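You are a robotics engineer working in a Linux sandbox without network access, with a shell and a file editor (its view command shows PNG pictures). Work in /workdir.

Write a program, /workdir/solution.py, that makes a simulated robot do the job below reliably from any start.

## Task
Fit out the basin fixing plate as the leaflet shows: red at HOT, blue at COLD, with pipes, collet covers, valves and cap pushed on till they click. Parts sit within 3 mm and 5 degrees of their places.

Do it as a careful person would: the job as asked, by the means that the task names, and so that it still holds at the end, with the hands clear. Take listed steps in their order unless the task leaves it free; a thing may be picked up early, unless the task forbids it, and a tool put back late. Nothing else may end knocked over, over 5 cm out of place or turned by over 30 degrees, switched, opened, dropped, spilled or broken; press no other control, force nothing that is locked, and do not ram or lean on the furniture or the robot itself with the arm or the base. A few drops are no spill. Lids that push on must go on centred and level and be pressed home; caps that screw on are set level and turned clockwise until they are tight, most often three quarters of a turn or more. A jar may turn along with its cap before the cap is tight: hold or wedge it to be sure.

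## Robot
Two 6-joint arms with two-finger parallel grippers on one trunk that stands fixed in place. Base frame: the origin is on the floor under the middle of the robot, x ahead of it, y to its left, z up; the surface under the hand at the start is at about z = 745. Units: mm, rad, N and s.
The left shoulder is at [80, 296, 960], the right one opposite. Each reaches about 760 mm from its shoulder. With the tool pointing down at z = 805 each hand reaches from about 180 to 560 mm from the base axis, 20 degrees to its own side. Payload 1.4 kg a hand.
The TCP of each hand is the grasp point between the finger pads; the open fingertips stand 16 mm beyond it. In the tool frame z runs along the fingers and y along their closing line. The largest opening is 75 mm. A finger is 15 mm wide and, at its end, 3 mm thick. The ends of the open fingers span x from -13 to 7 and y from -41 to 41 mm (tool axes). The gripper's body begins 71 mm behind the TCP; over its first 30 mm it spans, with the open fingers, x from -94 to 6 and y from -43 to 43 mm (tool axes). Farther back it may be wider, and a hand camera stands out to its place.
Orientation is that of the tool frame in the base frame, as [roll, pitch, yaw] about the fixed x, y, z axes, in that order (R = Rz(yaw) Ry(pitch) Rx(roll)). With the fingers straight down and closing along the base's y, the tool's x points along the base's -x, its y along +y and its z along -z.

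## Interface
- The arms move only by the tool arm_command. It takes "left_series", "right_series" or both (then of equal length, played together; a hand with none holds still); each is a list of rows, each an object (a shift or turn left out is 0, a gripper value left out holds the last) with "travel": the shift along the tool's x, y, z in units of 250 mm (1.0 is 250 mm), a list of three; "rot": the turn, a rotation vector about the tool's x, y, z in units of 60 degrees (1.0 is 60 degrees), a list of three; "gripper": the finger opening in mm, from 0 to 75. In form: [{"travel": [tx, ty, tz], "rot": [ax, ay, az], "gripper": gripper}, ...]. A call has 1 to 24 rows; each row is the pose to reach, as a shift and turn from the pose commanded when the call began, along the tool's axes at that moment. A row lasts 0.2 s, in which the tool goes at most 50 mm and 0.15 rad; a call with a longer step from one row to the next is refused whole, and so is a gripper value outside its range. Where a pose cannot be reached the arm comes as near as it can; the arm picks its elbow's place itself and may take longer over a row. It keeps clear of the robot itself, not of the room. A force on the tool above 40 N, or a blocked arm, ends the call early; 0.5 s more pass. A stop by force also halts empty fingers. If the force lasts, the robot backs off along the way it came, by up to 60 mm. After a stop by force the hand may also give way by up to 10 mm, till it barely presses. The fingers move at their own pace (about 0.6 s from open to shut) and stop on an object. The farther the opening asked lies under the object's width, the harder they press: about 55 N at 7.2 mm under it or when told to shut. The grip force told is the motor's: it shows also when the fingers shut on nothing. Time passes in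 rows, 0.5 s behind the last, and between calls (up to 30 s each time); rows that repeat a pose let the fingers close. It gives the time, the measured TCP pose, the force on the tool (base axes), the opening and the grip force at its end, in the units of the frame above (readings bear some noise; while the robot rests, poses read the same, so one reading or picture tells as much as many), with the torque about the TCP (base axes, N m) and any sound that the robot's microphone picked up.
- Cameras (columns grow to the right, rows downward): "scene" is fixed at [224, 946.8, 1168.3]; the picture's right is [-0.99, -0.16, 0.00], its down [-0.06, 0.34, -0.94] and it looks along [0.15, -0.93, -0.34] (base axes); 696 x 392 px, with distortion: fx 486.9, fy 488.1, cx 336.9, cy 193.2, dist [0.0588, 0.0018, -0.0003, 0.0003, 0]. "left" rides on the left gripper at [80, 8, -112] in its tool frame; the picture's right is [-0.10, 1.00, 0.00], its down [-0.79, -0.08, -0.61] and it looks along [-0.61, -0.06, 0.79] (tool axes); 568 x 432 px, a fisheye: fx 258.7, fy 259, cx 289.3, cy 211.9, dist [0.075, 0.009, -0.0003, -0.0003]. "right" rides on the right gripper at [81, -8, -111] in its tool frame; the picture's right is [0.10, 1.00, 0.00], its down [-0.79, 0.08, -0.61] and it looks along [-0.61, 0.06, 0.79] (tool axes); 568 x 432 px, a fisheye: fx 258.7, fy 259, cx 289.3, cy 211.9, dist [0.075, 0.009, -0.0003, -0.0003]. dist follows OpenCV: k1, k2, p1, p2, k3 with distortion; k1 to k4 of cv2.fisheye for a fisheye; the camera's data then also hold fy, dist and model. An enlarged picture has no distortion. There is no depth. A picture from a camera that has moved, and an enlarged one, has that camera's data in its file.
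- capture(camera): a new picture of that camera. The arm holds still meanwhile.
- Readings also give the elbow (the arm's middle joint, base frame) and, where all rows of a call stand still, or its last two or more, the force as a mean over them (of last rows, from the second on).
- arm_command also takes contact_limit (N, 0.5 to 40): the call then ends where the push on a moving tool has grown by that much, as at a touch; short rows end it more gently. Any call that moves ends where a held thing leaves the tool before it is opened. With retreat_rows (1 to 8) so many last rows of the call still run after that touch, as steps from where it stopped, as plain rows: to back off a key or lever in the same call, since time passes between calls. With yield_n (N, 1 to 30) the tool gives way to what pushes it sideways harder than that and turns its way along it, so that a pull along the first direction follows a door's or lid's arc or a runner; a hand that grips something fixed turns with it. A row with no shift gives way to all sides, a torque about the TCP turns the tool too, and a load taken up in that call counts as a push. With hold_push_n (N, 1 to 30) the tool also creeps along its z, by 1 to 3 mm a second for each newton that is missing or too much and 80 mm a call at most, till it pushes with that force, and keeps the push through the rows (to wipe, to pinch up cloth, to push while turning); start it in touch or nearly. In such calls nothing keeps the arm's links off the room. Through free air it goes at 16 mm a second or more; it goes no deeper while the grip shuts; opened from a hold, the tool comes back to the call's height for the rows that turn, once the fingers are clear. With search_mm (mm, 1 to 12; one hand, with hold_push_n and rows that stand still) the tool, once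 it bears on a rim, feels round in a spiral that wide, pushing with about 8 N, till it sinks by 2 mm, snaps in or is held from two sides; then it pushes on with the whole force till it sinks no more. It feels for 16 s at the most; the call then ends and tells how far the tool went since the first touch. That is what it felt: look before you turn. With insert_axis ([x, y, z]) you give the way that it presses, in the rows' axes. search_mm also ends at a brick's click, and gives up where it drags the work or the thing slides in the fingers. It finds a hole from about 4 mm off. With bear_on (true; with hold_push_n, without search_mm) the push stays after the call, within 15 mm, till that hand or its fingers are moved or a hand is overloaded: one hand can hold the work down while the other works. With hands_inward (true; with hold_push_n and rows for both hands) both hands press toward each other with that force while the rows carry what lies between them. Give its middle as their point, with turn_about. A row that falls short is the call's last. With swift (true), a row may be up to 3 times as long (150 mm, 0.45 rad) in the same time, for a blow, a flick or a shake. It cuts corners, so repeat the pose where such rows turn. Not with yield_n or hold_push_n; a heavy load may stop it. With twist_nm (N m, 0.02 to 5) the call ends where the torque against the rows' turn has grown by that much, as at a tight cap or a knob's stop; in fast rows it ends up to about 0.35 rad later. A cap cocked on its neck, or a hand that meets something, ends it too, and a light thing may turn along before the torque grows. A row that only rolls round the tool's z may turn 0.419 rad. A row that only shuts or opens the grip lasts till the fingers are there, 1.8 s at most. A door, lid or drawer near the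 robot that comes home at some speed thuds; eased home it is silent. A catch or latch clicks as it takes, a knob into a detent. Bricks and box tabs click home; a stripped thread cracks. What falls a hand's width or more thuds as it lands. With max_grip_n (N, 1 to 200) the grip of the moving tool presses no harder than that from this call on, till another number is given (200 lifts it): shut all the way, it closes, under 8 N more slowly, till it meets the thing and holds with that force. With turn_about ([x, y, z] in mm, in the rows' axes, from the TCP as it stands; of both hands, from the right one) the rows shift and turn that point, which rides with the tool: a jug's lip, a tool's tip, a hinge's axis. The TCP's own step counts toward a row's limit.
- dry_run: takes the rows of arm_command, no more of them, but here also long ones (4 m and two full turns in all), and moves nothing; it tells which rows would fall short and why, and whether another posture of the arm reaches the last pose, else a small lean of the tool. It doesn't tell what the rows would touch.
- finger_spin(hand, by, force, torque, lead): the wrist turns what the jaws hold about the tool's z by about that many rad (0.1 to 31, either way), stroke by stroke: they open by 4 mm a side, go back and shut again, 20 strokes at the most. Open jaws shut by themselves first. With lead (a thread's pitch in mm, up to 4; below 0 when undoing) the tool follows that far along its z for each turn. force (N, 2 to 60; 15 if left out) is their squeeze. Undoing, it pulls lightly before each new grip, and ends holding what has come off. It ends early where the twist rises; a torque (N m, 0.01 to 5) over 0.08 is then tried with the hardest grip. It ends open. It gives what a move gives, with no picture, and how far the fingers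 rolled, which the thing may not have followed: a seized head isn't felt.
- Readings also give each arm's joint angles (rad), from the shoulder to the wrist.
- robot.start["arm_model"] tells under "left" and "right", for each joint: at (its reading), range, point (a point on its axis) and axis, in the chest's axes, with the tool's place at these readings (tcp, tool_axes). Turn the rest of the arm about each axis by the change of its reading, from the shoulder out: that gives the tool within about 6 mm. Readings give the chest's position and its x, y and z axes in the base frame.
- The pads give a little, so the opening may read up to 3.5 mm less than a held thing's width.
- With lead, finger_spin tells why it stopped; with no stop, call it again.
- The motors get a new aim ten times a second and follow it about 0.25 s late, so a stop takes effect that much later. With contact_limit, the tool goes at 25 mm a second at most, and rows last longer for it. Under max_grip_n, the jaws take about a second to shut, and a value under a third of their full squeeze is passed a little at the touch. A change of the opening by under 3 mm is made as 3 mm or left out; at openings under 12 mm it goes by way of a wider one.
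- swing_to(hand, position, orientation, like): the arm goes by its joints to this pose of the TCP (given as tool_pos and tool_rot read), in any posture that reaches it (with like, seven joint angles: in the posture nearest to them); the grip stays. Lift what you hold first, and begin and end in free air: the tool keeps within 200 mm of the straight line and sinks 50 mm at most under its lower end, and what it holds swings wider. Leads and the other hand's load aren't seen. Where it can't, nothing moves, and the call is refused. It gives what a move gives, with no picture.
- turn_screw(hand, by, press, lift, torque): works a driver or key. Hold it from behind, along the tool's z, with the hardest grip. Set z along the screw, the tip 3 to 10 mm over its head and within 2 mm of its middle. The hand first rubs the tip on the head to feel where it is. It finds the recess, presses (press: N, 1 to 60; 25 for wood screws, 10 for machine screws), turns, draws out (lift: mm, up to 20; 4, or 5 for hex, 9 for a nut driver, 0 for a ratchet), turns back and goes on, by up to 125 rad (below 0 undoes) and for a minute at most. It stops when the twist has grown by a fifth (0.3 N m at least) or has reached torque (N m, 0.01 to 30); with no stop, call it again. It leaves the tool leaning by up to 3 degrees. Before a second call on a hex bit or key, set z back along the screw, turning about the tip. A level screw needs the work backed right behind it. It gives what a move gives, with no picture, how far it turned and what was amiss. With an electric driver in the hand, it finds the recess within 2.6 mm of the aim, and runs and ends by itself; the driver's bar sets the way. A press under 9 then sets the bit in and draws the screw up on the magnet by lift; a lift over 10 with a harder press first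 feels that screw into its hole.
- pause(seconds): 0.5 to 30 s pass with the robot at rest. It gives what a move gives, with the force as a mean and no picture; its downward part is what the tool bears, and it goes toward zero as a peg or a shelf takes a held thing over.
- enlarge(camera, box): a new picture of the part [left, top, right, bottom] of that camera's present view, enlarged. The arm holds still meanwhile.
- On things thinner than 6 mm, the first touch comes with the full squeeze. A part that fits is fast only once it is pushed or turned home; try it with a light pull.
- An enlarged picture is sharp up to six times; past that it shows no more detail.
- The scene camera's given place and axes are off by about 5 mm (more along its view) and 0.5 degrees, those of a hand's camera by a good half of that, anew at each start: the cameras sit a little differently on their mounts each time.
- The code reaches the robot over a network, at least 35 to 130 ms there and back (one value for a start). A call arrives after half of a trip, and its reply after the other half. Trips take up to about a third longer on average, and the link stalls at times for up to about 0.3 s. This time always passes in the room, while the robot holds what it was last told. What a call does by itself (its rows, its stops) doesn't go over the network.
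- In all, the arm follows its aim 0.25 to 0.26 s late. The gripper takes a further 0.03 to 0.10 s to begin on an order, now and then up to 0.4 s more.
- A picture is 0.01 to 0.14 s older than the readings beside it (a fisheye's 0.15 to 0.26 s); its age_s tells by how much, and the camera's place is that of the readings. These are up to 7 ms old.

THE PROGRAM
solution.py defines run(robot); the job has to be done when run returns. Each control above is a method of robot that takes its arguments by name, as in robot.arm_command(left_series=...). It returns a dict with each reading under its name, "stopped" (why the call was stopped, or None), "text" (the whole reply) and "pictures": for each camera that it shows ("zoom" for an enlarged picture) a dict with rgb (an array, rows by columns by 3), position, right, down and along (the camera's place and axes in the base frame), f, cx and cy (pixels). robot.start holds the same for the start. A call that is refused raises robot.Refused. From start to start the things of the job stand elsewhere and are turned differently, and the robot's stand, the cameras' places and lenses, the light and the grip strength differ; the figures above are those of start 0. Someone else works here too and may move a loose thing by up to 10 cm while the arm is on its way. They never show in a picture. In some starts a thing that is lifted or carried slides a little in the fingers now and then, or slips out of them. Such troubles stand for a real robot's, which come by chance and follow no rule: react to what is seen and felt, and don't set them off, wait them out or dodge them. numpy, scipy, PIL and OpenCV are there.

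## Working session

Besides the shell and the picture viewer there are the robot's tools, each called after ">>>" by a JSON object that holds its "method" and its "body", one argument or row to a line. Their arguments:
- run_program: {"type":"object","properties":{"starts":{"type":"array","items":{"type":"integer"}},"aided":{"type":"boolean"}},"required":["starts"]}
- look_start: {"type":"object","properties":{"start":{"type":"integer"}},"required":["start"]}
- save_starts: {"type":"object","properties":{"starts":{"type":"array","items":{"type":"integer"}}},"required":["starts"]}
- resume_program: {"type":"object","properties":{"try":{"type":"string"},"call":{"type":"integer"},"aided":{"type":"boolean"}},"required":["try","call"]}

Start 0 reads:
time_s: 0.0
left_tool_pos: [319.0, 234.1, 984.8]
left_tool_rot: [3.133, 0.002, 3.133]
left_contact_force: [-1.0, 1.0, -0.6]
left_ft_torque: [-0.01, 0.03, 0.01]
left_gripper_width: 75.0
left_grip_force: 0.0
left_joint angles: [0.22, 0.145, 0.0, 1.651, 1.346, 1.58, 0.211]
left_elbow: [117.1, 286.9, 1221.0]
right_tool_pos: [283.8, -433.2, 981.0]
right_tool_rot: [-3.134, -0.005, 3.129]
right_contact_force: [0.1, 0.5, 0.5]
right_ft_torque: [0.01, 0.01, -0.02]
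right_gripper_width: 75.0
right_grip_force: 0.0
right_joint angles: [-0.457, 0.106, 0.0, 1.71, 1.328, 1.58, -0.445]
right_elbow: [103.0, -321.1, 1223.1]
chest position: [-0.0, -0.0, 959.9]
chest axes: [[1.0, -0.0002, 0.0], [0.0002, 1.0, 0.0], [0.0, 0.0, 1.0]]
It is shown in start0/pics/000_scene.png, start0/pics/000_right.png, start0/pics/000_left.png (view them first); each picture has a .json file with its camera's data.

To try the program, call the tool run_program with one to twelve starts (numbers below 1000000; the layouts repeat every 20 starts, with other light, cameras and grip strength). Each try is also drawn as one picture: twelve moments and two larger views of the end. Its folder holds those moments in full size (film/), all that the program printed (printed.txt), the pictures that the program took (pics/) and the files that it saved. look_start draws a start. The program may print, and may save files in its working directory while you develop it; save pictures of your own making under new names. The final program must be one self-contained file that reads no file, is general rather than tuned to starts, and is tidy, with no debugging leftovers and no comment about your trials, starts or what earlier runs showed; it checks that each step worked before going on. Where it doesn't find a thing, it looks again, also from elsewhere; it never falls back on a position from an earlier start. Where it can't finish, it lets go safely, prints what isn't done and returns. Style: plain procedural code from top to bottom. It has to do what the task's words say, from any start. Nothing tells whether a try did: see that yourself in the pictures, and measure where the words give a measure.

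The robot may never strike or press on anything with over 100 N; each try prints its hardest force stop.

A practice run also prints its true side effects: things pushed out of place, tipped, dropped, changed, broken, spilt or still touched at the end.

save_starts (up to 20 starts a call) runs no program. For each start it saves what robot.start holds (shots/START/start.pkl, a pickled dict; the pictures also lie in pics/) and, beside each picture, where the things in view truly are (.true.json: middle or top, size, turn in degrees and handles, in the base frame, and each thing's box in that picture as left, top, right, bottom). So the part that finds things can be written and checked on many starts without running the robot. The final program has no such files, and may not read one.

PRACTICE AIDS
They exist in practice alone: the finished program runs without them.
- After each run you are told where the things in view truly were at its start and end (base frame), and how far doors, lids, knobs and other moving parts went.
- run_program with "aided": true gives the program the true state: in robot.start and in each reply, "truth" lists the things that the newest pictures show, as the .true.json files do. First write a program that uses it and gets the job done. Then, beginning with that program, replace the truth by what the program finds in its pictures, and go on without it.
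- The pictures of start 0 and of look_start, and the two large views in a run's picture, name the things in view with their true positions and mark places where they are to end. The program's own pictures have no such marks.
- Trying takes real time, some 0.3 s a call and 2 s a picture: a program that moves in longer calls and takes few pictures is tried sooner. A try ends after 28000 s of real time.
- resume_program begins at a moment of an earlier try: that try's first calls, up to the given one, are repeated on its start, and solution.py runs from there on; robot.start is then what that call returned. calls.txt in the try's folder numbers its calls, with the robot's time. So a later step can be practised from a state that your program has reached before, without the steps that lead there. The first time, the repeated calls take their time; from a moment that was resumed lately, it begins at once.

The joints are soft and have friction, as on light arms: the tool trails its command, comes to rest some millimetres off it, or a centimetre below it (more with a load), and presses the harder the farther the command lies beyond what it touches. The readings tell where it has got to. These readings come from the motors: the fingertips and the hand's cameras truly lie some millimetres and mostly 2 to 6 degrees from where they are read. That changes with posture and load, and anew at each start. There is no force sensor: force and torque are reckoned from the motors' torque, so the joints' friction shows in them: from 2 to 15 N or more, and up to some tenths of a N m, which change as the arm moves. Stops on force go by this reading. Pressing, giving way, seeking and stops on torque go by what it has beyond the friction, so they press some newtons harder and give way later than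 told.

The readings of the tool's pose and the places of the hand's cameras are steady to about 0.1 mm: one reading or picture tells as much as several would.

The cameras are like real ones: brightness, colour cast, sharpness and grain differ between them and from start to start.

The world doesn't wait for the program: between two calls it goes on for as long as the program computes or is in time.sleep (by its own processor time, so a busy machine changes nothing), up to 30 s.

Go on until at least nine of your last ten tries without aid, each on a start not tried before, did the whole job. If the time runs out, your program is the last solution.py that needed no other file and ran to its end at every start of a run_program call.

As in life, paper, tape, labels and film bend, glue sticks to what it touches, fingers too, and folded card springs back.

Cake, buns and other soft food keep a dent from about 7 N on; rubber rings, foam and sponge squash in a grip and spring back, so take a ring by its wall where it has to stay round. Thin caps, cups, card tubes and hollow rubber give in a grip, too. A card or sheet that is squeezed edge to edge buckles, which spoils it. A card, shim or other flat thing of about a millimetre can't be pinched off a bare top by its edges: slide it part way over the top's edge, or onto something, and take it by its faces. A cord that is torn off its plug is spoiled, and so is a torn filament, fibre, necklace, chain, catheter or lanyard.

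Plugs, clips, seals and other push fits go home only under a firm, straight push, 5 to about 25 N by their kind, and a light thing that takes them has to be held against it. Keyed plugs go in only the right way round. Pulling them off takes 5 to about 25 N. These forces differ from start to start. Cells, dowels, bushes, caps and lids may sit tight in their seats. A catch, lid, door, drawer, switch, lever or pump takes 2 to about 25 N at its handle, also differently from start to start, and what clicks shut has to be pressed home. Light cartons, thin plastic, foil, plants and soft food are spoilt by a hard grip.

```bash
cd /workdir; ls -laR . | head -50; cat start0/pics/*.json; nproc; python3 -c "import cv2, scipy, numpy; print(cv2.__version__, scipy.__version__, numpy.__version__)"
```

```text
.:
total 16
drwxr-xr-x  4 agent agent 4096 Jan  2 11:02 .
drwxr-xr-x 22 root  root  4096 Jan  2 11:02 ..
drwxr-xr-x  2 agent agent 4096 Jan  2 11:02 pics
drwxr-xr-x  3 agent agent 4096 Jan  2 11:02 start0

./pics:
total 8
drwxr-xr-x 2 agent agent 4096 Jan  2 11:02 .
drwxr-xr-x 4 agent agent 4096 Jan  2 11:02 ..

./start0:
total 12
drwxr-xr-x 3 agent agent 4096 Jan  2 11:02 .
drwxr-xr-x 4 agent agent 4096 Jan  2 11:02 ..
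drwxr-xr-x 2 agent agent 4096 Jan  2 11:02 pics

./start0/pics:
total 1140
drwxr-xr-x 2 agent agent   4096 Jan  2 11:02 .
drwxr-xr-x 3 agent agent   4096 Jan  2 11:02 ..
-rw-r--r-- 1 agent agent    271 Jan  1  1970 000_left.json
-rw-r--r-- 1 agent agent 339279 Jan  1  1970 000_left.png
-rw-r--r-- 1 agent agent    271 Jan  1  1970 000_right.json
-rw-r--r-- 1 agent agent 373817 Jan  1  1970 000_right.png
-rw-r--r-- 1 agent agent    272 Jan  1  1970 000_scene.json
-rw-r--r-- 1 agent agent 426825 Jan  1  1970 000_scene.png
{"position": [239.8, 241.8, 1097.1], "right": [0.1053, 0.9944, 0.0085], "down": [0.7866, -0.0885, 0.611], "along": [0.6083, -0.0576, -0.7915], "f": 258.7, "cx": 289.3, "cy": 211.9, "fy": 259.0, "dist": [0.075, 0.009, -0.0003, -0.0003], "model": "fisheye", "age_s": 0.244}{"position": [203.8, -438.9, 1091.5], "right": [-0.0859, 0.9962, -0.006], "down": [0.7924, 0.072, 0.6057], "along": [0.6039, 0.0473, -0.7956], "f": 258.7, "cx": 289.3, "cy": 211.9, "fy": 259.0, "dist": [0.075, 0.009, -0.0003, -0.0003], "model": "fisheye", "age_s": 0.173}{"position": [224.0, 946.8, 1168.3], "right": [-0.9867, -0.1625, 0.0], "down": [-0.0554, 0.3365, -0.94], "along": [0.1528, -0.9275, -0.341], "f": 486.9, "cx": 336.9, "cy": 193.2, "fy": 488.1, "dist": [0.0588, 0.0018, -0.0003, 0.0003, 0], "model": "radial", "age_s": 0.083}2
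4.12.0 1.16.1 2.3.5
```

View /workdir/start0/pics/000_scene.png

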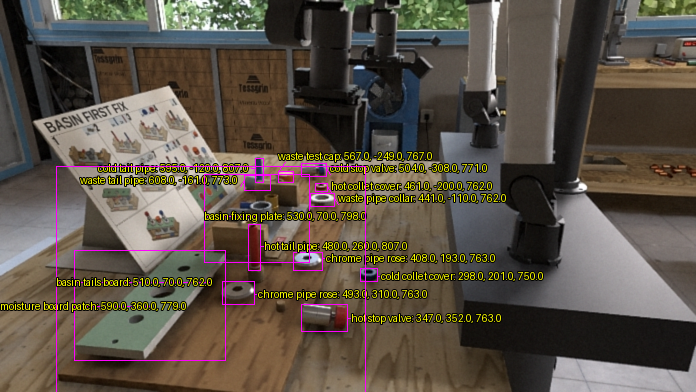

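View /workdir/start0/pics/000_right.png

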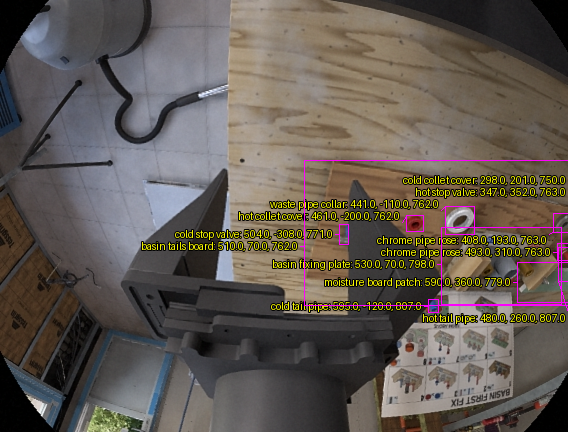

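View /workdir/start0/pics/000_left.png

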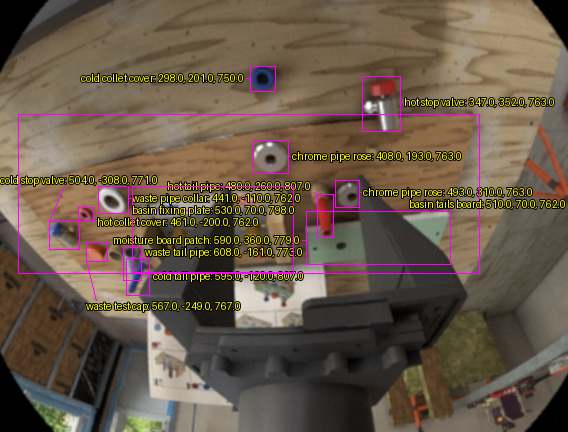

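>>> {"method": "save_starts", "body": {
  "starts": [0,1,2,3,4,5,6,7,8,9,10,11,12,13,14,15,16,17,18,19]
}}

```text
shots/0: start.pkl, pics/000_scene.true.json, pics/000_right.true.json, pics/000_left.true.json
shots/1: start.pkl, pics/000_scene.true.json, pics/000_right.true.json, pics/000_left.true.json
shots/2: start.pkl, pics/000_scene.true.json, pics/000_right.true.json, pics/000_left.true.json
shots/3: start.pkl, pics/000_scene.true.json, pics/000_right.true.json, pics/000_left.true.json
shots/4: start.pkl, pics/000_scene.true.json, pics/000_right.true.json, pics/000_left.true.json
shots/5: start.pkl, pics/000_scene.true.json, pics/000_right.true.json, pics/000_left.true.json
shots/6: start.pkl, pics/000_scene.true.json, pics/000_right.true.json, pics/000_left.true.json
shots/7: start.pkl, pics/000_scene.true.json, pics/000_right.true.json, pics/000_left.true.json
shots/8: start.pkl, pics/000_scene.true.json, pics/000_right.true.json, pics/000_left.true.json
shots/9: start.pkl, pics/000_scene.true.json, pics/000_right.true.json, pics/000_left.true.json
shots/10: start.pkl, pics/000_scene.true.json, pics/000_right.true.json, pics/000_left.true.json
shots/11: start.pkl, pics/000_scene.true.json, pics/000_right.true.json, pics/000_left.true.json
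shots/12: start.pkl, pics/000_scene.true.json, pics/000_right.true.json, pics/000_left.true.json
shots/13: start.pkl, pics/000_scene.true.json, pics/000_right.true.json, pics/000_left.true.json
shots/14: start.pkl, pics/000_scene.true.json, pics/000_right.true.json, pics/000_left.true.json
shots/15: start.pkl, pics/000_scene.true.json, pics/000_right.true.json, pics/000_left.true.json
shots/16: start.pkl, pics/000_scene.true.json, pics/000_right.true.json, pics/000_left.true.json
shots/17: start.pkl, pics/000_scene.true.json, pics/000_right.true.json, pics/000_left.true.json
shots/18: start.pkl, pics/000_scene.true.json, pics/000_right.true.json, pics/000_left.true.json
shots/19: start.pkl, pics/000_scene.true.json, pics/000_right.true.json, pics/000_left.true.json
```

```bash
cd /workdir; ls -R shots/0; cat shots/0/pics/000_scene.true.json; python3 -c "
import pickle
d=pickle.load(open('shots/0/start.pkl','rb'))
for k,v in d.items():
    if k=='pictures':
        for c,p in v.items():
            print(c,{a:(b if a!='rgb' else b.shape) for a,b in p.items()})
    else: print(k,v)
"
```

```text
shots/0:
pics
start.pkl

shots/0/pics:
000_left.json
000_left.png
000_left.true.json
000_right.json
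000_right.png
000_right.true.json
000_scene.json
000_scene.png
000_scene.true.json
{"time_s": 0.0, "things": [{"name": "chrome pipe rose", "centre": [493.0, 310.0, 763.0], "size": [50.0, 50.0, 12.0], "yaw": -81.0, "tilt": 0, "foot_top_z": [757.0, 769.0], "box": [222, 281, 254, 304]}, {"name": "chrome pipe rose", "centre": [408.0, 193.0, 763.0], "size": [50.0, 50.0, 12.0], "yaw": -177.0, "tilt": 0, "foot_top_z": [757.0, 769.0], "box": [293, 252, 322, 270]}, {"name": "moisture board patch", "centre": [590.0, 360.0, 779.0], "size": [260.0, 90.0, 12.0], "yaw": -90.0, "tilt": 0, "foot_top_z": [773.0, 785.0], "box": [74, 250, 225, 360]}, {"name": "waste pipe collar", "centre": [441.0, -110.0, 762.0], "size": [56.0, 56.0, 11.0], "yaw": 96.0, "tilt": 0, "foot_top_z": [757.0, 768.0], "box": [310, 193, 334, 206]}, {"name": "hot tail pipe", "centre": [480.0, 260.0, 807.0], "size": [15.0, 15.0, 95.0], "yaw": -90.0, "tilt": 0, "foot_top_z": [760.0, 855.0], "box": [248, 224, 260, 270]}, {"name": "hot collet cover", "centre": [461.0, -200.0, 762.0], "size": [30.0, 30.0, 10.0], "yaw": -144.0, "tilt": 0, "foot_top_z": [757.0, 767.0], "box": [315, 183, 327, 191]}, {"name": "hot stop valve", "centre": [347.0, 352.0, 763.0], "size": [34.0, 46.0, 63.0], "yaw": -94.0, "tilt": 99, "foot_top_z": [731.0, 794.0], "box": [301, 304, 347, 331]}, {"name": "cold tail pipe", "centre": [595.0, -120.0, 807.0], "size": [15.0, 15.0, 95.0], "yaw": -90.0, "tilt": 0, "foot_top_z": [760.0, 855.0], "box": [255, 158, 263, 182]}, {"name": "cold collet cover", "centre": [298.0, 201.0, 750.0], "size": [30.0, 30.0, 10.0], "yaw": -66.0, "tilt": 0, "foot_top_z": [745.0, 755.0], "box": [360, 268, 377, 281]}, {"name": "cold stop valve", "centre": [504.0, -308.0, 771.0], "size": [34.0, 46.0, 63.0], "yaw": -58.0, "tilt":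 85, "foot_top_z": [746.0, 795.0], "box": [301, 163, 326, 176]}, {"name": "waste tail pipe", "centre": [608.0, -161.0, 773.0], "size": [32.0, 32.0, 85.0], "yaw": -116.0, "tilt": 90, "foot_top_z": [755.0, 791.0], "box": [244, 175, 270, 190]}, {"name": "waste test cap", "centre": [567.0, -249.0, 767.0], "size": [41.0, 41.0, 20.0], "yaw": 144.0, "tilt": 0, "foot_top_z": [757.0, 777.0], "box": [278, 171, 293, 182]}, {"name": "basin fixing plate", "centre": [530.0, 70.0, 798.0], "size": [260.0, 140.0, 83.0], "yaw": -90.0, "tilt": 0, "foot_top_z": [757.0, 840.0], "box": [204, 174, 309, 262]}, {"name": "basin tails board", "centre": [510.0, 70.0, 762.0], "size": [880.0, 280.0, 34.0], "yaw": -90.0, "tilt": 0, "foot_top_z": [745.0, 779.0], "box": [56, 166, 365, 396]}]}stopped None
text time_s: 0.0
left_tool_pos: [319.0, 234.1, 984.8]
left_tool_rot: [3.133, 0.002, 3.133]
left_contact_force: [-1.0, 1.0, -0.6]
left_ft_torque: [-0.01, 0.03, 0.01]
left_gripper_width: 75.0
left_grip_force: 0.0
left_joint angles: [0.22, 0.145, 0.0, 1.651, 1.346, 1.58, 0.211]
left_elbow: [117.1, 286.9, 1221.0]
right_tool_pos: [283.8, -433.2, 981.0]
right_tool_rot: [-3.134, -0.005, 3.129]
right_contact_force: [0.1, 0.5, 0.5]
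right_ft_torque: [0.01, 0.01, -0.02]
right_gripper_width: 75.0
right_grip_force: 0.0
right_joint angles: [-0.457, 0.106, 0.0, 1.71, 1.328, 1.58, -0.445]
right_elbow: [103.0, -321.1, 1223.1]
chest position: [-0.0, -0.0, 959.9]
chest axes: [[1.0, -0.0002, 0.0], [0.0002, 1.0, 0.0], [0.0, 0.0, 1.0]]
time_s 0.0
left_tool_pos [319.0, 234.1, 984.8]
left_tool_rot [3.133, 0.002, 3.133]
left_contact_force [-1.0, 1.0, -0.6]
left_ft_torque [-0.01, 0.03, 0.01]
left_gripper_width 75.0
left_grip_force 0.0
left_joint angles [0.22, 0.145, 0.0, 1.651, 1.346, 1.58, 0.211]
left_elbow [117.1, 286.9, 1221.0]
right_tool_pos [283.8, -433.2, 981.0]
right_tool_rot [-3.134, -0.005, 3.129]
right_contact_force [0.1, 0.5, 0.5]
right_ft_torque [0.01, 0.01, -0.02]
right_gripper_width 75.0
right_grip_force 0.0
right_joint angles [-0.457, 0.106, 0.0, 1.71, 1.328, 1.58, -0.445]
right_elbow [103.0, -321.1, 1223.1]
chest position [-0.0, -0.0, 959.9]
chest axes [[1.0, -0.0002, 0.0], [0.0002, 1.0, 0.0], [0.0, 0.0, 1.0]]
scene {'position': array([ 224. ,  946.8, 1168.3]), 'right': array([-0.9867, -0.1625,  0.    ]), 'down': array([-0.0554,  0.3365, -0.94  ]), 'along': array([ 0.1528, -0.9275, -0.341 ]), 'f': 486.9, 'cx': 336.9, 'cy': 193.2, 'fy': 488.1, 'dist': array([ 0.0588,  0.0018, -0.0003,  0.0003,  0.    ]), 'model': 'radial', 'age_s': 0.083, 'rgb': (392, 696, 3)}
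right {'position': array([ 203.8, -438.9, 1091.5]), 'right': array([-0.0859,  0.9962, -0.006 ]), 'down': array([0.7924, 0.072 , 0.6057]), 'along': array([ 0.6039,  0.0473, -0.7956]), 'f': 258.7, 'cx': 289.3, 'cy': 211.9, 'fy': 259.0, 'dist': array([ 0.075 ,  0.009 , -0.0003, -0.0003]), 'model': 'fisheye', 'age_s': 0.173, 'rgb': (432, 568, 3)}
left {'position': array([ 239.8,  241.8, 1097.1]), 'right': array([0.1053, 0.9944, 0.0085]), 'down': array([ 0.7866, -0.0885,  0.611 ]), 'along': array([ 0.6083, -0.0576, -0.7915]), 'f': 258.7, 'cx': 289.3, 'cy': 211.9, 'fy': 259.0, 'dist': array([ 0.075 ,  0.009 , -0.0003, -0.0003]), 'model': 'fisheye', 'age_s': 0.244, 'rgb': (432, 568, 3)}
arm_model {'left': {'at': [0.21956, 0.14451, 0.0, 1.65143, 1.34635, 1.57917, 0.21101], 'range': [[-2.58309, 3.01942], [-1.53589, 2.05949], [0.0, 0.0], [0.03491, 3.05433], [-1.53589, 1.53589], [0.03491, 3.10669], [-2.05949, 2.05949]], 'point': [[60.0, 300.0, -40.9], [79.5, 295.6, 0.0], [79.5, 295.6, 0.0], [116.6, 287.3, 261.2], [362.8, 232.4, 265.0], [401.3, 223.8, 191.0], [362.8, 232.7, 155.7]], 'axis': [[0.0, 0.0, -1.0], [0.2178, 0.976, 0.0], [0.0, 0.0, 0.0], [0.2178, 0.976, 0.0], [0.2178, 0.976, 0.0], [0.976, -0.2178, -0.0008], [-0.0011, -0.0084, 1.0]], 'slides': [False, False, False, False, False, False, False], 'tcp': [318.9, 234.2, 24.7], 'tool_axes': [[-1.0, 0.0086, -0.001], [0.0086, 0.9999, 0.0084], [0.0011, 0.0084, -1.0]]}, 'right': {'at': [-0.45693, 0.10612, 0.0, 1.71025, 1.32785, 1.57917, -0.44488], 'range': [[-2.58309, 3.01942], [-1.53589, 2.05949], [0.0, 0.0], [0.03491, 3.05433], [-1.53589, 1.53589], [0.03491, 3.10669], [-2.05949, 2.05949]], 'point': [[60.0, -300.0, -40.9], [78.0, -308.8, 0.0], [78.0, -308.8, 0.0], [103.1, -321.1, 262.5], [329.4, -432.4, 261.1], [364.7, -449.8, 187.0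], [329.0, -432.6, 151.8]], 'axis': [[0.0, 0.0, 1.0], [0.4412, 0.8974, 0.0], [0.0, 0.0, 0.0], [0.4412, 0.8974, 0.0], [0.4412, 0.8974, 0.0], [-0.8974, 0.4412, 0.0027], [-0.0061, -0.0064, -1.0]], 'slides': [False, False, False, False, False, False, False], 'tcp': [284.2, -432.9, 21.1], 'tool_axes': [[-0.9999, 0.012, 0.006], [0.012, 0.9999, -0.0065], [-0.0061, -0.0064, -1.0]]}}
```

```bash
cd /workdir; python3 -c "
import json,glob
for s in range(20):
    print('--- start',s)
    seen={}
    for c in ['scene','left','right']:
        d=json.load(open(f'shots/{s}/pics/000_{c}.true.json'))
        for t in d['things']:
            seen.setdefault((t['name'],tuple(t['centre'])),[t,[]])[1].append(c[0])
    for k,(t,cs) in sorted(seen.items()):
        print('%-22s'%t['name'],t['centre'],t['size'],t['yaw'],t['tilt'],''.join(cs), {a:b for a,b in t.items() if a not in ('name','centre','size','yaw','tilt','foot_top_z','box')} or '')
" > truth_all.txt; head -130 truth_all.txt
```

```text
--- start 0
basin fixing plate     [530.0, 70.0, 798.0] [260.0, 140.0, 83.0] -90.0 0 slr 
basin tails board      [510.0, 70.0, 762.0] [880.0, 280.0, 34.0] -90.0 0 slr 
chrome pipe rose       [408.0, 193.0, 763.0] [50.0, 50.0, 12.0] -177.0 0 slr 
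chrome pipe rose       [493.0, 310.0, 763.0] [50.0, 50.0, 12.0] -81.0 0 slr 
cold collet cover      [298.0, 201.0, 750.0] [30.0, 30.0, 10.0] -66.0 0 slr 
cold stop valve        [504.0, -308.0, 771.0] [34.0, 46.0, 63.0] -58.0 85 slr 
cold tail pipe         [595.0, -120.0, 807.0] [15.0, 15.0, 95.0] -90.0 0 slr 
hot collet cover       [461.0, -200.0, 762.0] [30.0, 30.0, 10.0] -144.0 0 slr 
hot stop valve         [347.0, 352.0, 763.0] [34.0, 46.0, 63.0] -94.0 99 slr 
hot tail pipe          [480.0, 260.0, 807.0] [15.0, 15.0, 95.0] -90.0 0 slr 
moisture board patch   [590.0, 360.0, 779.0] [260.0, 90.0, 12.0] -90.0 0 slr 
waste pipe collar      [441.0, -110.0, 762.0] [56.0, 56.0, 11.0] 96.0 0 slr 
waste tail pipe        [608.0, -161.0, 773.0] [32.0, 32.0, 85.0] -116.0 90 slr 
waste test cap         [567.0, -249.0, 767.0] [41.0, 41.0, 20.0] 144.0 0 slr 
--- start 1
basin fixing plate     [530.0, 70.0, 798.0] [260.0, 140.0, 83.0] -90.0 0 slr 
basin tails board      [510.0, 70.0, 762.0] [880.0, 280.0, 34.0] -90.0 0 slr 
chrome pipe rose       [305.0, -56.0, 751.0] [50.0, 50.0, 12.0] 20.0 0 slr 
chrome pipe rose       [512.0, 410.0, 763.0] [50.0, 50.0, 12.0] -112.0 0 slr 
cold collet cover      [294.0, 114.0, 750.0] [30.0, 30.0, 10.0] 73.0 0 slr 
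cold stop valve        [472.0, -291.0, 771.0] [34.0, 46.0, 63.0] -119.0 85 slr 
cold tail pipe         [595.0, -120.0, 807.0] [15.0, 15.0, 95.0] -90.0 0 slr 
hot collet cover       [286.0, -170.0, 750.0] [30.0, 30.0, 10.0] -173.0 0 slr 
hot stop valve         [328.0, 361.0, 759.0] [34.0, 46.0, 63.0] 82.0 85 slr 
hot tail pipe          [480.0, 260.0, 807.0] [15.0, 15.0, 95.0] -90.0 0 slr 
moisture board patch   [590.0, 360.0, 779.0] [260.0, 90.0, 12.0] -90.0 0 slr 
waste pipe collar      [504.0, -352.0, 762.0] [56.0, 56.0, 11.0] -78.0 0 slr 
waste tail pipe        [580.0, -195.0, 802.0] [32.0, 32.0, 85.0] -90.0 0 slr 
waste test cap         [591.0, -318.0, 767.0] [41.0, 41.0, 20.0] -85.0 0 slr 
--- start 2
basin fixing plate     [580.0, 20.0, 798.0] [260.0, 140.0, 83.0] -90.0 0 slr 
basin tails board      [560.0, 20.0, 762.0] [880.0, 280.0, 34.0] -90.0 0 slr 
chrome pipe rose       [339.0, 4.0, 751.0] [50.0, 50.0, 12.0] 158.0 0 slr 
chrome pipe rose       [534.0, 402.0, 763.0] [50.0, 50.0, 12.0] 146.0 0 slr 
cold collet cover      [321.0, 162.0, 750.0] [30.0, 30.0, 10.0] 113.0 0 slr 
cold stop valve        [534.0, -315.0, 788.0] [34.0, 46.0, 63.0] -90.0 0 slr 
cold tail pipe         [645.0, -170.0, 807.0] [15.0, 15.0, 95.0] -90.0 0 slr 
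hot collet cover       [421.0, -204.0, 762.0] [30.0, 30.0, 10.0] -97.0 0 slr 
hot stop valve         [392.0, 301.0, 759.0] [34.0, 46.0, 63.0] -151.0 85 slr 
hot tail pipe          [530.0, 210.0, 807.0] [15.0, 15.0, 95.0] -90.0 0 slr 
moisture board patch   [640.0, 310.0, 779.0] [260.0, 90.0, 12.0] -90.0 0 slr 
waste pipe collar      [516.0, -173.0, 762.0] [56.0, 56.0, 11.0] -83.0 0 slr 
waste tail pipe        [630.0, -245.0, 802.0] [32.0, 32.0, 85.0] -90.0 0 slr 
waste test cap         [602.0, -321.0, 767.0] [41.0, 41.0, 20.0] 120.0 0 slr 
--- start 3
basin fixing plate     [530.0, -30.0, 798.0] [260.0, 140.0, 83.0] -90.0 0 slr 
basin tails board      [510.0, -30.0, 762.0] [880.0, 280.0, 34.0] -90.0 0 slr 
chrome pipe rose       [396.0, -166.0, 763.0] [50.0, 50.0, 12.0] 75.0 0 slr 
chrome pipe rose       [454.0, 275.0, 763.0] [50.0, 50.0, 12.0] 65.0 0 slr 
cold collet cover      [338.0, 56.0, 750.0] [30.0, 30.0, 10.0] 178.0 0 slr 
cold stop valve        [490.0, -400.0, 771.0] [34.0, 46.0, 63.0] 98.0 85 slr 
cold tail pipe         [595.0, -220.0, 807.0] [15.0, 15.0, 95.0] -90.0 0 slr 
hot collet cover       [382.0, -344.0, 762.0] [30.0, 30.0, 10.0] 36.0 0 slr 
hot stop valve         [316.0, 244.0, 759.0] [34.0, 46.0, 63.0] 94.0 85 slr 
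hot tail pipe          [480.0, 160.0, 807.0] [15.0, 15.0, 95.0] -90.0 0 slr 
moisture board patch   [590.0, 260.0, 779.0] [260.0, 90.0, 12.0] -90.0 0 slr 
waste pipe collar      [542.0, -227.0, 762.0] [56.0, 56.0, 11.0] -5.0 0 slr 
waste tail pipe        [605.0, -330.0, 773.0] [32.0, 32.0, 85.0] 46.0 90 slr 
waste test cap         [614.0, -394.0, 767.0] [41.0, 41.0, 20.0] -155.0 0 slr 
--- start 4
basin fixing plate     [580.0, 20.0, 798.0] [260.0, 140.0, 83.0] -90.0 0 slr 
basin tails board      [560.0, 20.0, 762.0] [880.0, 280.0, 34.0] -90.0 0 slr 
chrome pipe rose       [327.0, 28.0, 751.0] [50.0, 50.0, 12.0] 166.0 0 slr 
chrome pipe rose       [504.0, 352.0, 763.0] [50.0, 50.0, 12.0] -163.0 0 slr 
cold collet cover      [336.0, 113.0, 750.0] [30.0, 30.0, 10.0] 170.0 0 slr 
cold stop valve        [534.0, -315.0, 788.0] [34.0, 46.0, 63.0] -90.0 0 slr 
cold tail pipe         [645.0, -170.0, 807.0] [15.0, 15.0, 95.0] -90.0 0 slr 
hot collet cover       [474.0, -298.0, 762.0] [30.0, 30.0, 10.0] 141.0 0 slr 
hot stop valve         [420.0, 263.0, 769.0] [34.0, 46.0, 63.0] -134.0 107 slr 
hot tail pipe          [530.0, 210.0, 807.0] [15.0, 15.0, 95.0] -90.0 0 slr 
moisture board patch   [640.0, 310.0, 779.0] [260.0, 90.0, 12.0] -90.0 0 slr 
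waste pipe collar      [449.0, -181.0, 762.0] [56.0, 56.0, 11.0] 122.0 0 slr 
waste tail pipe        [670.0, -281.0, 773.0] [32.0, 32.0, 85.0] -80.0 90 slr 
waste test cap         [615.0, -351.0, 767.0] [41.0, 41.0, 20.0] -50.0 0 slr 
--- start 5
chrome pipe rose       [336.0, 15.0, 751.0] [50.0, 50.0, 12.0] 62.0 0 slr 
chrome pipe rose       [502.0, 301.0, 763.0] [50.0, 50.0, 12.0] 2.0 0 slr 
cold collet cover      [414.0, 124.0, 758.0] [30.0, 30.0, 10.0] 128.0 40 slr 
cold stop valve        [532.0, -480.0, 766.0] [34.0, 46.0, 63.0] -91.0 78 slr 
cold tail pipe         [645.0, -220.0, 807.0] [15.0, 15.0, 95.0] -90.0 0 slr 
hot collet cover       [334.0, -335.0, 750.0] [30.0, 30.0, 10.0] -57.0 0 slr 
hot stop valve         [391.0, 240.0, 759.0] [34.0, 46.0, 63.0] -11.0 85 slr 
hot tail pipe          [530.0, 160.0, 807.0] [15.0, 15.0, 95.0] -90.0 0 slr 
moisture board patch   [640.0, 260.0, 779.0] [260.0, 90.0, 12.0] -90.0 0 slr 
waste pipe collar      [525.0, -215.0, 762.0] [56.0, 56.0, 11.0] -104.0 0 slr 
waste tail pipe        [630.0, -295.0, 802.0] [32.0, 32.0, 85.0] -90.0 0 slr 
waste test cap         [607.0, -367.0, 767.0] [41.0, 41.0, 20.0] 100.0 0 slr 
--- start 6
basin fixing plate     [580.0, 20.0, 798.0] [260.0, 140.0, 83.0] -90.0 0 slr 
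basin tails board      [560.0, 20.0, 762.0] [880.0, 280.0, 34.0] -90.0 0 slr 
chrome pipe rose       [447.0, -66.0, 763.0] [50.0, 50.0, 12.0] 44.0 0 slr 
chrome pipe rose       [524.0, 361.0, 763.0] [50.0, 50.0, 12.0] 26.0 0 slr 
cold collet cover      [462.0, 174.0, 762.0] [30.0, 30.0, 10.0] -93.0 0 slr 
cold stop valve        [569.0, -379.0, 771.0] [34.0, 46.0, 63.0] -7.0 85 slr 
cold tail pipe         [645.0, -170.0, 807.0] [15.0, 15.0, 95.0] -90.0 0 slr 
hot collet cover       [458.0, -219.0, 762.0] [30.0, 30.0, 10.0] -146.0 0 slr 
hot stop valve         [378.0, 249.0, 759.0] [34.0, 46.0, 63.0] 169.0 85 slr 
hot tail pipe          [530.0, 210.0, 807.0] [15.0, 15.0, 95.0] -90.0 0 slr 
moisture board patch   [640.0, 310.0, 779.0] [260.0, 90.0, 12.0] -90.0 0 slr 
waste pipe collar      [549.0, -192.0, 762.0] [56.0, 56.0, 11.0] -8.0 0 slr 
waste tail pipe        [650.0, -213.0, 773.0] [32.0, 32.0, 85.0] 60.0 90 slr 
waste test cap         [663.0, -306.0, 767.0] [41.0, 41.0, 20.0] -170.0 0 slr 
--- start 7
basin fixing plate     [530.0, 20.0, 798.0] [260.0, 140.0, 83.0] -90.0 0 slr 
basin tails board      [510.0, 20.0, 762.0] [880.0, 280.0, 34.0] -90.0 0 slr 
chrome pipe rose       [324.0, -100.0, 751.0] [50.0, 50.0, 12.0] 22.0 0 slr 
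chrome pipe rose       [455.0, 277.0, 763.0] [50.0, 50.0, 12.0] 75.0 0 slr 
cold collet cover      [278.0, 158.0, 750.0] [30.0, 30.0, 10.0] -97.0 0 slr 
cold stop valve        [477.0, -382.0, 771.0] [34.0, 46.0, 63.0] -13.0 85 slr 
cold tail pipe         [595.0, -170.0, 807.0] [15.0, 15.0, 95.0] -90.0 0 slr 
hot collet cover       [389.0, -286.0, 762.0] [30.0, 30.0, 10.0] -149.0 0 slr 
hot stop valve         [338.0, 330.0, 762.0] [34.0, 46.0, 63.0] 85.0 85 slr 
hot tail pipe          [480.0, 210.0, 807.0] [15.0, 15.0, 95.0] -90.0 0 slr 
moisture board patch   [590.0, 310.0, 779.0] [260.0, 90.0, 12.0] -90.0 0 slr 
waste pipe collar      [507.0, -171.0, 762.0] [56.0, 56.0, 11.0] 85.0 0 slr 
waste tail pipe        [620.0, -251.0, 773.0] [32.0, 32.0, 85.0] 175.0 90 slr 
waste test cap         [620.0, -318.0, 767.0] [41.0, 41.0, 20.0] -15.0 0 slr 
--- start 8
basin fixing plate     [530.0, 120.0, 798.0] [260.0, 140.0, 83.0] -90.0 0 slr 
basin tails board      [510.0, 120.0, 762.0] [880.0, 280.0, 34.0] -90.0 0 slr 
chrome pipe rose       [355.0, -46.0, 758.0] [50.0, 50.0, 12.0] 96.0 18 slr 
chrome pipe rose       [470.0, 503.0, 763.0] [50.0, 50.0, 12.0] -56.0 0 slr 
cold collet cover      [281.0, 183.0, 750.0] [30.0, 30.0, 10.0] 167.0 0 slr 
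cold stop valve        [484.0, -215.0, 788.0] [34.0, 46.0, 63.0] -90.0 0 slr 
cold tail pipe         [595.0, -70.0, 807.0] [15.0, 15.0, 95.0] -90.0 0 slr 
hot collet cover       [432.0, -112.0, 762.0] [30.0, 30.0, 10.0] 121.0 0 slr 
hot stop valve         [403.0, 365.0, 771.0] [34.0, 46.0, 63.0] 28.0 85 slr 
hot tail pipe          [480.0, 310.0, 807.0] [15.0, 15.0, 95.0] -90.0 0 slr 
moisture board patch   [590.0, 410.0, 779.0] [260.0, 90.0, 12.0] -90.0 0 slr 
```

View /workdir/shots/0/pics/000_scene.png

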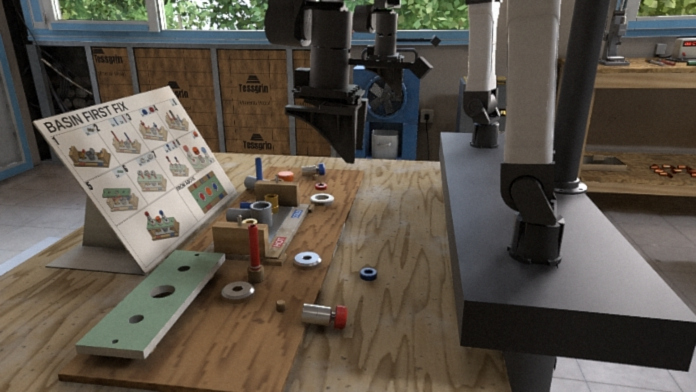

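```bash
cd /workdir; tail -n +131 truth_all.txt
cat > solution.py <<'EOF'
def run(robot):
    r = robot.enlarge(camera="scene", box=[25, 80, 245, 280])
    r = robot.enlarge(camera="scene", box=[200, 150, 340, 290])
    r = robot.enlarge(camera="right", box=[370, 300, 530, 430])
    print(r["text"])
    print({k: (v if k != 'rgb' else v.shape) for k, v in r["pictures"]["zoom"].items()})
EOF
```

```text
waste pipe collar      [467.0, -286.0, 762.0] [56.0, 56.0, 11.0] 92.0 0 slr 
waste tail pipe        [550.0, -195.0, 773.0] [32.0, 32.0, 85.0] -153.0 90 slr 
waste test cap         [573.0, -300.0, 767.0] [41.0, 41.0, 20.0] -150.0 0 slr 
--- start 9
basin fixing plate     [530.0, -30.0, 798.0] [260.0, 140.0, 83.0] -90.0 0 slr 
basin tails board      [510.0, -30.0, 762.0] [880.0, 280.0, 34.0] -90.0 0 slr 
chrome pipe rose       [394.0, -165.0, 763.0] [50.0, 50.0, 12.0] -91.0 0 slr 
chrome pipe rose       [448.0, 286.0, 763.0] [50.0, 50.0, 12.0] 127.0 0 slr 
cold collet cover      [297.0, 89.0, 750.0] [30.0, 30.0, 10.0] -133.0 0 slr 
cold stop valve        [483.0, -344.0, 772.0] [34.0, 46.0, 63.0] 16.0 85 slr 
cold tail pipe         [595.0, -220.0, 807.0] [15.0, 15.0, 95.0] -90.0 0 slr 
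hot collet cover       [458.0, -270.0, 762.0] [30.0, 30.0, 10.0] 64.0 0 slr 
hot stop valve         [343.0, 284.0, 759.0] [34.0, 46.0, 63.0] 56.0 85 slr 
hot tail pipe          [480.0, 160.0, 807.0] [15.0, 15.0, 95.0] -90.0 0 slr 
moisture board patch   [590.0, 260.0, 779.0] [260.0, 90.0, 12.0] -90.0 0 slr 
waste pipe collar      [581.0, -458.0, 762.0] [56.0, 56.0, 11.0] -100.0 0 slr 
waste tail pipe        [613.0, -315.0, 773.0] [32.0, 32.0, 85.0] 116.0 90 slr 
waste test cap         [551.0, -352.0, 767.0] [41.0, 41.0, 20.0] -9.0 0 slr 
--- start 10
basin fixing plate     [530.0, -30.0, 798.0] [260.0, 140.0, 83.0] -90.0 0 slr 
basin tails board      [510.0, -30.0, 762.0] [880.0, 280.0, 34.0] -90.0 0 slr 
chrome pipe rose       [254.0, -28.0, 751.0] [50.0, 50.0, 12.0] 138.0 0 slr 
chrome pipe rose       [452.0, 322.0, 763.0] [50.0, 50.0, 12.0] 114.0 0 slr 
cold collet cover      [277.0, 69.0, 750.0] [30.0, 30.0, 10.0] -112.0 0 slr 
cold stop valve        [510.0, -399.0, 771.0] [34.0, 46.0, 63.0] -43.0 85 slr 
cold tail pipe         [595.0, -220.0, 807.0] [15.0, 15.0, 95.0] -90.0 0 slr 
hot collet cover       [316.0, -255.0, 750.0] [30.0, 30.0, 10.0] -138.0 0 slr 
hot stop valve         [378.0, 266.0, 770.0] [34.0, 46.0, 63.0] -141.0 114 slr 
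hot tail pipe          [480.0, 160.0, 807.0] [15.0, 15.0, 95.0] -90.0 0 slr 
moisture board patch   [590.0, 260.0, 779.0] [260.0, 90.0, 12.0] -90.0 0 slr 
waste pipe collar      [564.0, -342.0, 762.0] [56.0, 56.0, 11.0] 176.0 0 slr 
waste tail pipe        [557.0, -249.0, 773.0] [32.0, 32.0, 85.0] -97.0 90 slr 
waste test cap         [596.0, -420.0, 767.0] [41.0, 41.0, 20.0] -36.0 0 slr 
--- start 11
basin fixing plate     [530.0, -30.0, 798.0] [260.0, 140.0, 83.0] -90.0 0 slr 
basin tails board      [510.0, -30.0, 762.0] [880.0, 280.0, 34.0] -90.0 0 slr 
chrome pipe rose       [278.0, -8.0, 751.0] [50.0, 50.0, 12.0] 5.0 0 slr 
chrome pipe rose       [482.0, 348.0, 763.0] [50.0, 50.0, 12.0] 68.0 0 slr 
cold collet cover      [381.0, 174.0, 762.0] [30.0, 30.0, 10.0] 100.0 0 slr 
cold stop valve        [478.0, -438.0, 771.0] [34.0, 46.0, 63.0] 136.0 85 slr 
cold tail pipe         [595.0, -220.0, 807.0] [15.0, 15.0, 95.0] -90.0 0 slr 
hot collet cover       [360.0, -255.0, 757.0] [30.0, 30.0, 10.0] 152.0 32 slr 
hot stop valve         [297.0, 257.0, 759.0] [34.0, 46.0, 63.0] 124.0 85 slr 
hot tail pipe          [480.0, 160.0, 807.0] [15.0, 15.0, 95.0] -90.0 0 slr 
moisture board patch   [590.0, 260.0, 779.0] [260.0, 90.0, 12.0] -90.0 0 slr 
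waste pipe collar      [488.0, -355.0, 762.0] [56.0, 56.0, 11.0] 129.0 0 slr 
waste tail pipe        [580.0, -295.0, 802.0] [32.0, 32.0, 85.0] -90.0 0 slr 
waste test cap         [574.0, -437.0, 767.0] [41.0, 41.0, 20.0] -144.0 0 slr 
--- start 12
basin fixing plate     [530.0, 20.0, 798.0] [260.0, 140.0, 83.0] -90.0 0 slr 
basin tails board      [510.0, 20.0, 762.0] [880.0, 280.0, 34.0] -90.0 0 slr 
chrome pipe rose       [308.0, -90.0, 751.0] [50.0, 50.0, 12.0] -17.0 0 slr 
chrome pipe rose       [499.0, 370.0, 763.0] [50.0, 50.0, 12.0] -116.0 0 slr 
cold collet cover      [377.0, 205.0, 762.0] [30.0, 30.0, 10.0] -5.0 0 slr 
cold stop valve        [471.0, -402.0, 770.0] [34.0, 46.0, 63.0] -141.0 84 slr 
cold tail pipe         [595.0, -170.0, 807.0] [15.0, 15.0, 95.0] -90.0 0 slr 
hot collet cover       [363.0, -293.0, 758.0] [30.0, 30.0, 10.0] 95.0 39 slr 
hot stop valve         [306.0, 314.0, 759.0] [34.0, 46.0, 63.0] 109.0 85 slr 
hot tail pipe          [480.0, 210.0, 807.0] [15.0, 15.0, 95.0] -90.0 0 slr 
moisture board patch   [590.0, 310.0, 779.0] [260.0, 90.0, 12.0] -90.0 0 slr 
waste pipe collar      [534.0, -187.0, 762.0] [56.0, 56.0, 11.0] -134.0 0 slr 
waste tail pipe        [607.0, -303.0, 773.0] [32.0, 32.0, 85.0] 40.0 90 slr 
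waste test cap         [616.0, -416.0, 767.0] [41.0, 41.0, 20.0] 72.0 0 slr 
--- start 13
basin fixing plate     [580.0, 120.0, 798.0] [260.0, 140.0, 83.0] -90.0 0 slr 
basin tails board      [560.0, 120.0, 762.0] [880.0, 280.0, 34.0] -90.0 0 slr 
chrome pipe rose       [415.0, -59.0, 761.0] [50.0, 50.0, 12.0] 141.0 26 slr 
chrome pipe rose       [518.0, 471.0, 763.0] [50.0, 50.0, 12.0] 135.0 0 slr 
cold collet cover      [287.0, 224.0, 750.0] [30.0, 30.0, 10.0] -136.0 0 slr 
cold stop valve        [525.0, -292.0, 771.0] [34.0, 46.0, 63.0] -45.0 85 slr 
cold tail pipe         [645.0, -70.0, 807.0] [15.0, 15.0, 95.0] -90.0 0 slr 
hot collet cover       [411.0, -192.0, 757.0] [30.0, 30.0, 10.0] -28.0 34 slr 
hot stop valve         [390.0, 365.0, 764.0] [34.0, 46.0, 63.0] -156.0 86 slr 
hot tail pipe          [530.0, 310.0, 807.0] [15.0, 15.0, 95.0] -90.0 0 slr 
moisture board patch   [640.0, 410.0, 779.0] [260.0, 90.0, 12.0] -90.0 0 slr 
waste pipe collar      [523.0, -141.0, 762.0] [56.0, 56.0, 11.0] 20.0 0 slr 
waste tail pipe        [630.0, -145.0, 802.0] [32.0, 32.0, 85.0] -90.0 0 slr 
waste test cap         [665.0, -240.0, 767.0] [41.0, 41.0, 20.0] 169.0 0 slr 
--- start 14
basin fixing plate     [530.0, 70.0, 798.0] [260.0, 140.0, 83.0] -90.0 0 slr 
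basin tails board      [510.0, 70.0, 762.0] [880.0, 280.0, 34.0] -90.0 0 slr 
chrome pipe rose       [295.0, -74.0, 751.0] [50.0, 50.0, 12.0] 62.0 0 slr 
chrome pipe rose       [447.0, 411.0, 763.0] [50.0, 50.0, 12.0] -168.0 0 slr 
cold collet cover      [274.0, 185.0, 750.0] [30.0, 30.0, 10.0] -126.0 0 slr 
cold stop valve        [485.0, -344.0, 771.0] [34.0, 46.0, 63.0] -143.0 85 slr 
cold tail pipe         [595.0, -120.0, 807.0] [15.0, 15.0, 95.0] -90.0 0 slr 
hot collet cover       [343.0, -170.0, 750.0] [30.0, 30.0, 10.0] -136.0 0 slr 
hot stop valve         [310.0, 325.0, 759.0] [34.0, 46.0, 63.0] -156.0 85 slr 
hot tail pipe          [480.0, 260.0, 807.0] [15.0, 15.0, 95.0] -90.0 0 slr 
moisture board patch   [590.0, 360.0, 779.0] [260.0, 90.0, 12.0] -90.0 0 slr 
waste pipe collar      [658.0, -244.0, 760.0] [56.0, 56.0, 11.0] -25.0 20 slr 
waste tail pipe        [613.0, -163.0, 773.0] [32.0, 32.0, 85.0] 40.0 90 slr 
waste test cap         [562.0, -286.0, 767.0] [41.0, 41.0, 20.0] -36.0 0 slr 
--- start 15
basin fixing plate     [530.0, -30.0, 798.0] [260.0, 140.0, 83.0] -90.0 0 slr 
basin tails board      [510.0, -30.0, 762.0] [880.0, 280.0, 34.0] -90.0 0 slr 
chrome pipe rose       [345.0, -94.0, 757.0] [50.0, 50.0, 12.0] 172.0 14 slr 
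chrome pipe rose       [514.0, 220.0, 763.0] [50.0, 50.0, 12.0] -138.0 0 slr 
cold collet cover      [341.0, 200.0, 750.0] [30.0, 30.0, 10.0] -87.0 0 slr 
cold stop valve        [484.0, -365.0, 788.0] [34.0, 46.0, 63.0] -90.0 0 slr 
cold tail pipe         [595.0, -220.0, 807.0] [15.0, 15.0, 95.0] -90.0 0 slr 
hot collet cover       [300.0, -277.0, 750.0] [30.0, 30.0, 10.0] -115.0 0 slr 
hot stop valve         [321.0, 250.0, 759.0] [34.0, 46.0, 63.0] 163.0 85 slr 
hot tail pipe          [480.0, 160.0, 807.0] [15.0, 15.0, 95.0] -90.0 0 slr 
moisture board patch   [590.0, 260.0, 779.0] [260.0, 90.0, 12.0] -90.0 0 slr 
waste pipe collar      [496.0, -449.0, 762.0] [56.0, 56.0, 11.0] -91.0 0 slr 
waste tail pipe        [580.0, -295.0, 802.0] [32.0, 32.0, 85.0] -90.0 0 slr 
waste test cap         [609.0, -406.0, 767.0] [41.0, 41.0, 20.0] -123.0 0 slr 
--- start 16
basin fixing plate     [530.0, 120.0, 798.0] [260.0, 140.0, 83.0] -90.0 0 slr 
basin tails board      [510.0, 120.0, 762.0] [880.0, 280.0, 34.0] -90.0 0 slr 
chrome pipe rose       [393.0, 83.0, 763.0] [50.0, 50.0, 12.0] 148.0 0 slr 
chrome pipe rose       [477.0, 386.0, 763.0] [50.0, 50.0, 12.0] 116.0 0 slr 
cold collet cover      [415.0, 310.0, 762.0] [30.0, 30.0, 10.0] -90.0 0 slr 
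cold stop valve        [512.0, -206.0, 774.0] [34.0, 46.0, 63.0] -28.0 85 slr 
cold tail pipe         [595.0, -70.0, 807.0] [15.0, 15.0, 95.0] -90.0 0 slr 
hot collet cover       [358.0, -131.0, 756.0] [30.0, 30.0, 10.0] -43.0 28 slr 
hot stop valve         [339.0, 362.0, 762.0] [34.0, 46.0, 63.0] 99.0 85 slr 
hot tail pipe          [480.0, 310.0, 807.0] [15.0, 15.0, 95.0] -90.0 0 slr 
moisture board patch   [590.0, 410.0, 779.0] [260.0, 90.0, 12.0] -90.0 0 slr 
waste pipe collar      [496.0, -275.0, 762.0] [56.0, 56.0, 11.0] 157.0 0 slr 
waste tail pipe        [567.0, -184.0, 772.0] [32.0, 32.0, 85.0] -133.0 90 slr 
waste test cap         [596.0, -291.0, 767.0] [41.0, 41.0, 20.0] -48.0 0 slr 
--- start 17
chrome pipe rose       [422.0, -110.0, 763.0] [50.0, 50.0, 12.0] -81.0 0 slr 
chrome pipe rose       [507.0, 312.0, 763.0] [50.0, 50.0, 12.0] 140.0 0 slr 
cold collet cover      [296.0, 40.0, 750.0] [30.0, 30.0, 10.0] -33.0 0 slr 
cold stop valve        [534.0, -365.0, 788.0] [34.0, 46.0, 63.0] -90.0 0 slr 
cold tail pipe         [645.0, -220.0, 807.0] [15.0, 15.0, 95.0] -90.0 0 slr 
hot collet cover       [441.0, -303.0, 762.0] [30.0, 30.0, 10.0] -4.0 0 slr 
hot stop valve         [459.0, 240.0, 788.0] [34.0, 46.0, 63.0] -90.0 0 slr 
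hot tail pipe          [530.0, 160.0, 807.0] [15.0, 15.0, 95.0] -90.0 0 slr 
moisture board patch   [640.0, 260.0, 779.0] [260.0, 90.0, 12.0] -90.0 0 slr 
waste pipe collar      [496.0, -233.0, 762.0] [56.0, 56.0, 11.0] 0.0 0 slr 
waste tail pipe        [630.0, -295.0, 802.0] [32.0, 32.0, 85.0] -90.0 0 slr 
waste test cap         [652.0, -393.0, 767.0] [41.0, 41.0, 20.0] -152.0 0 slr 
--- start 18
basin fixing plate     [530.0, 120.0, 798.0] [260.0, 140.0, 83.0] -90.0 0 slr 
basin tails board      [510.0, 120.0, 762.0] [880.0, 280.0, 34.0] -90.0 0 slr 
chrome pipe rose       [379.0, -5.0, 763.0] [50.0, 50.0, 12.0] -43.0 0 slr 
chrome pipe rose       [461.0, 464.0, 763.0] [50.0, 50.0, 12.0] 149.0 0 slr 
cold collet cover      [257.0, 293.0, 750.0] [30.0, 30.0, 10.0] 140.0 0 slr 
cold stop valve        [484.0, -215.0, 788.0] [34.0, 46.0, 63.0] -90.0 0 slr 
cold tail pipe         [595.0, -70.0, 807.0] [15.0, 15.0, 95.0] -90.0 0 slr 
hot collet cover       [305.0, -138.0, 750.0] [30.0, 30.0, 10.0] -29.0 0 slr 
hot stop valve         [296.0, 407.0, 759.0] [34.0, 46.0, 63.0] -29.0 85 slr 
hot tail pipe          [480.0, 310.0, 807.0] [15.0, 15.0, 95.0] -90.0 0 slr 
moisture board patch   [590.0, 410.0, 779.0] [260.0, 90.0, 12.0] -90.0 0 slr 
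waste pipe collar      [471.0, -83.0, 762.0] [56.0, 56.0, 11.0] -103.0 0 slr 
waste tail pipe        [571.0, -190.0, 773.0] [32.0, 32.0, 85.0] -109.0 90 slr 
waste test cap         [564.0, -313.0, 767.0] [41.0, 41.0, 20.0] -79.0 0 slr 
--- start 19
chrome pipe rose       [428.0, 46.0, 763.0] [50.0, 50.0, 12.0] -59.0 0 slr 
chrome pipe rose       [490.0, 465.0, 763.0] [50.0, 50.0, 12.0] 9.0 0 slr 
cold collet cover      [318.0, 240.0, 750.0] [30.0, 30.0, 10.0] -57.0 0 slr 
cold stop valve        [519.0, -230.0, 771.0] [34.0, 46.0, 63.0] 89.0 85 slr 
cold tail pipe         [645.0, -70.0, 807.0] [15.0, 15.0, 95.0] -90.0 0 slr 
hot collet cover       [415.0, -199.0, 759.0] [30.0, 30.0, 10.0] -134.0 48 slr 
hot stop valve         [455.0, 350.0, 771.0] [34.0, 46.0, 63.0] 174.0 85 slr 
hot tail pipe          [530.0, 310.0, 807.0] [15.0, 15.0, 95.0] -90.0 0 slr 
moisture board patch   [640.0, 410.0, 779.0] [260.0, 90.0, 12.0] -90.0 0 slr 
waste pipe collar      [507.0, -78.0, 762.0] [56.0, 56.0, 11.0] 169.0 0 slr 
waste tail pipe        [663.0, -165.0, 773.0] [32.0, 32.0, 85.0] 131.0 90 slr 
waste test cap         [620.0, -308.0, 767.0] [41.0, 41.0, 20.0] 93.0 0 slr 
```

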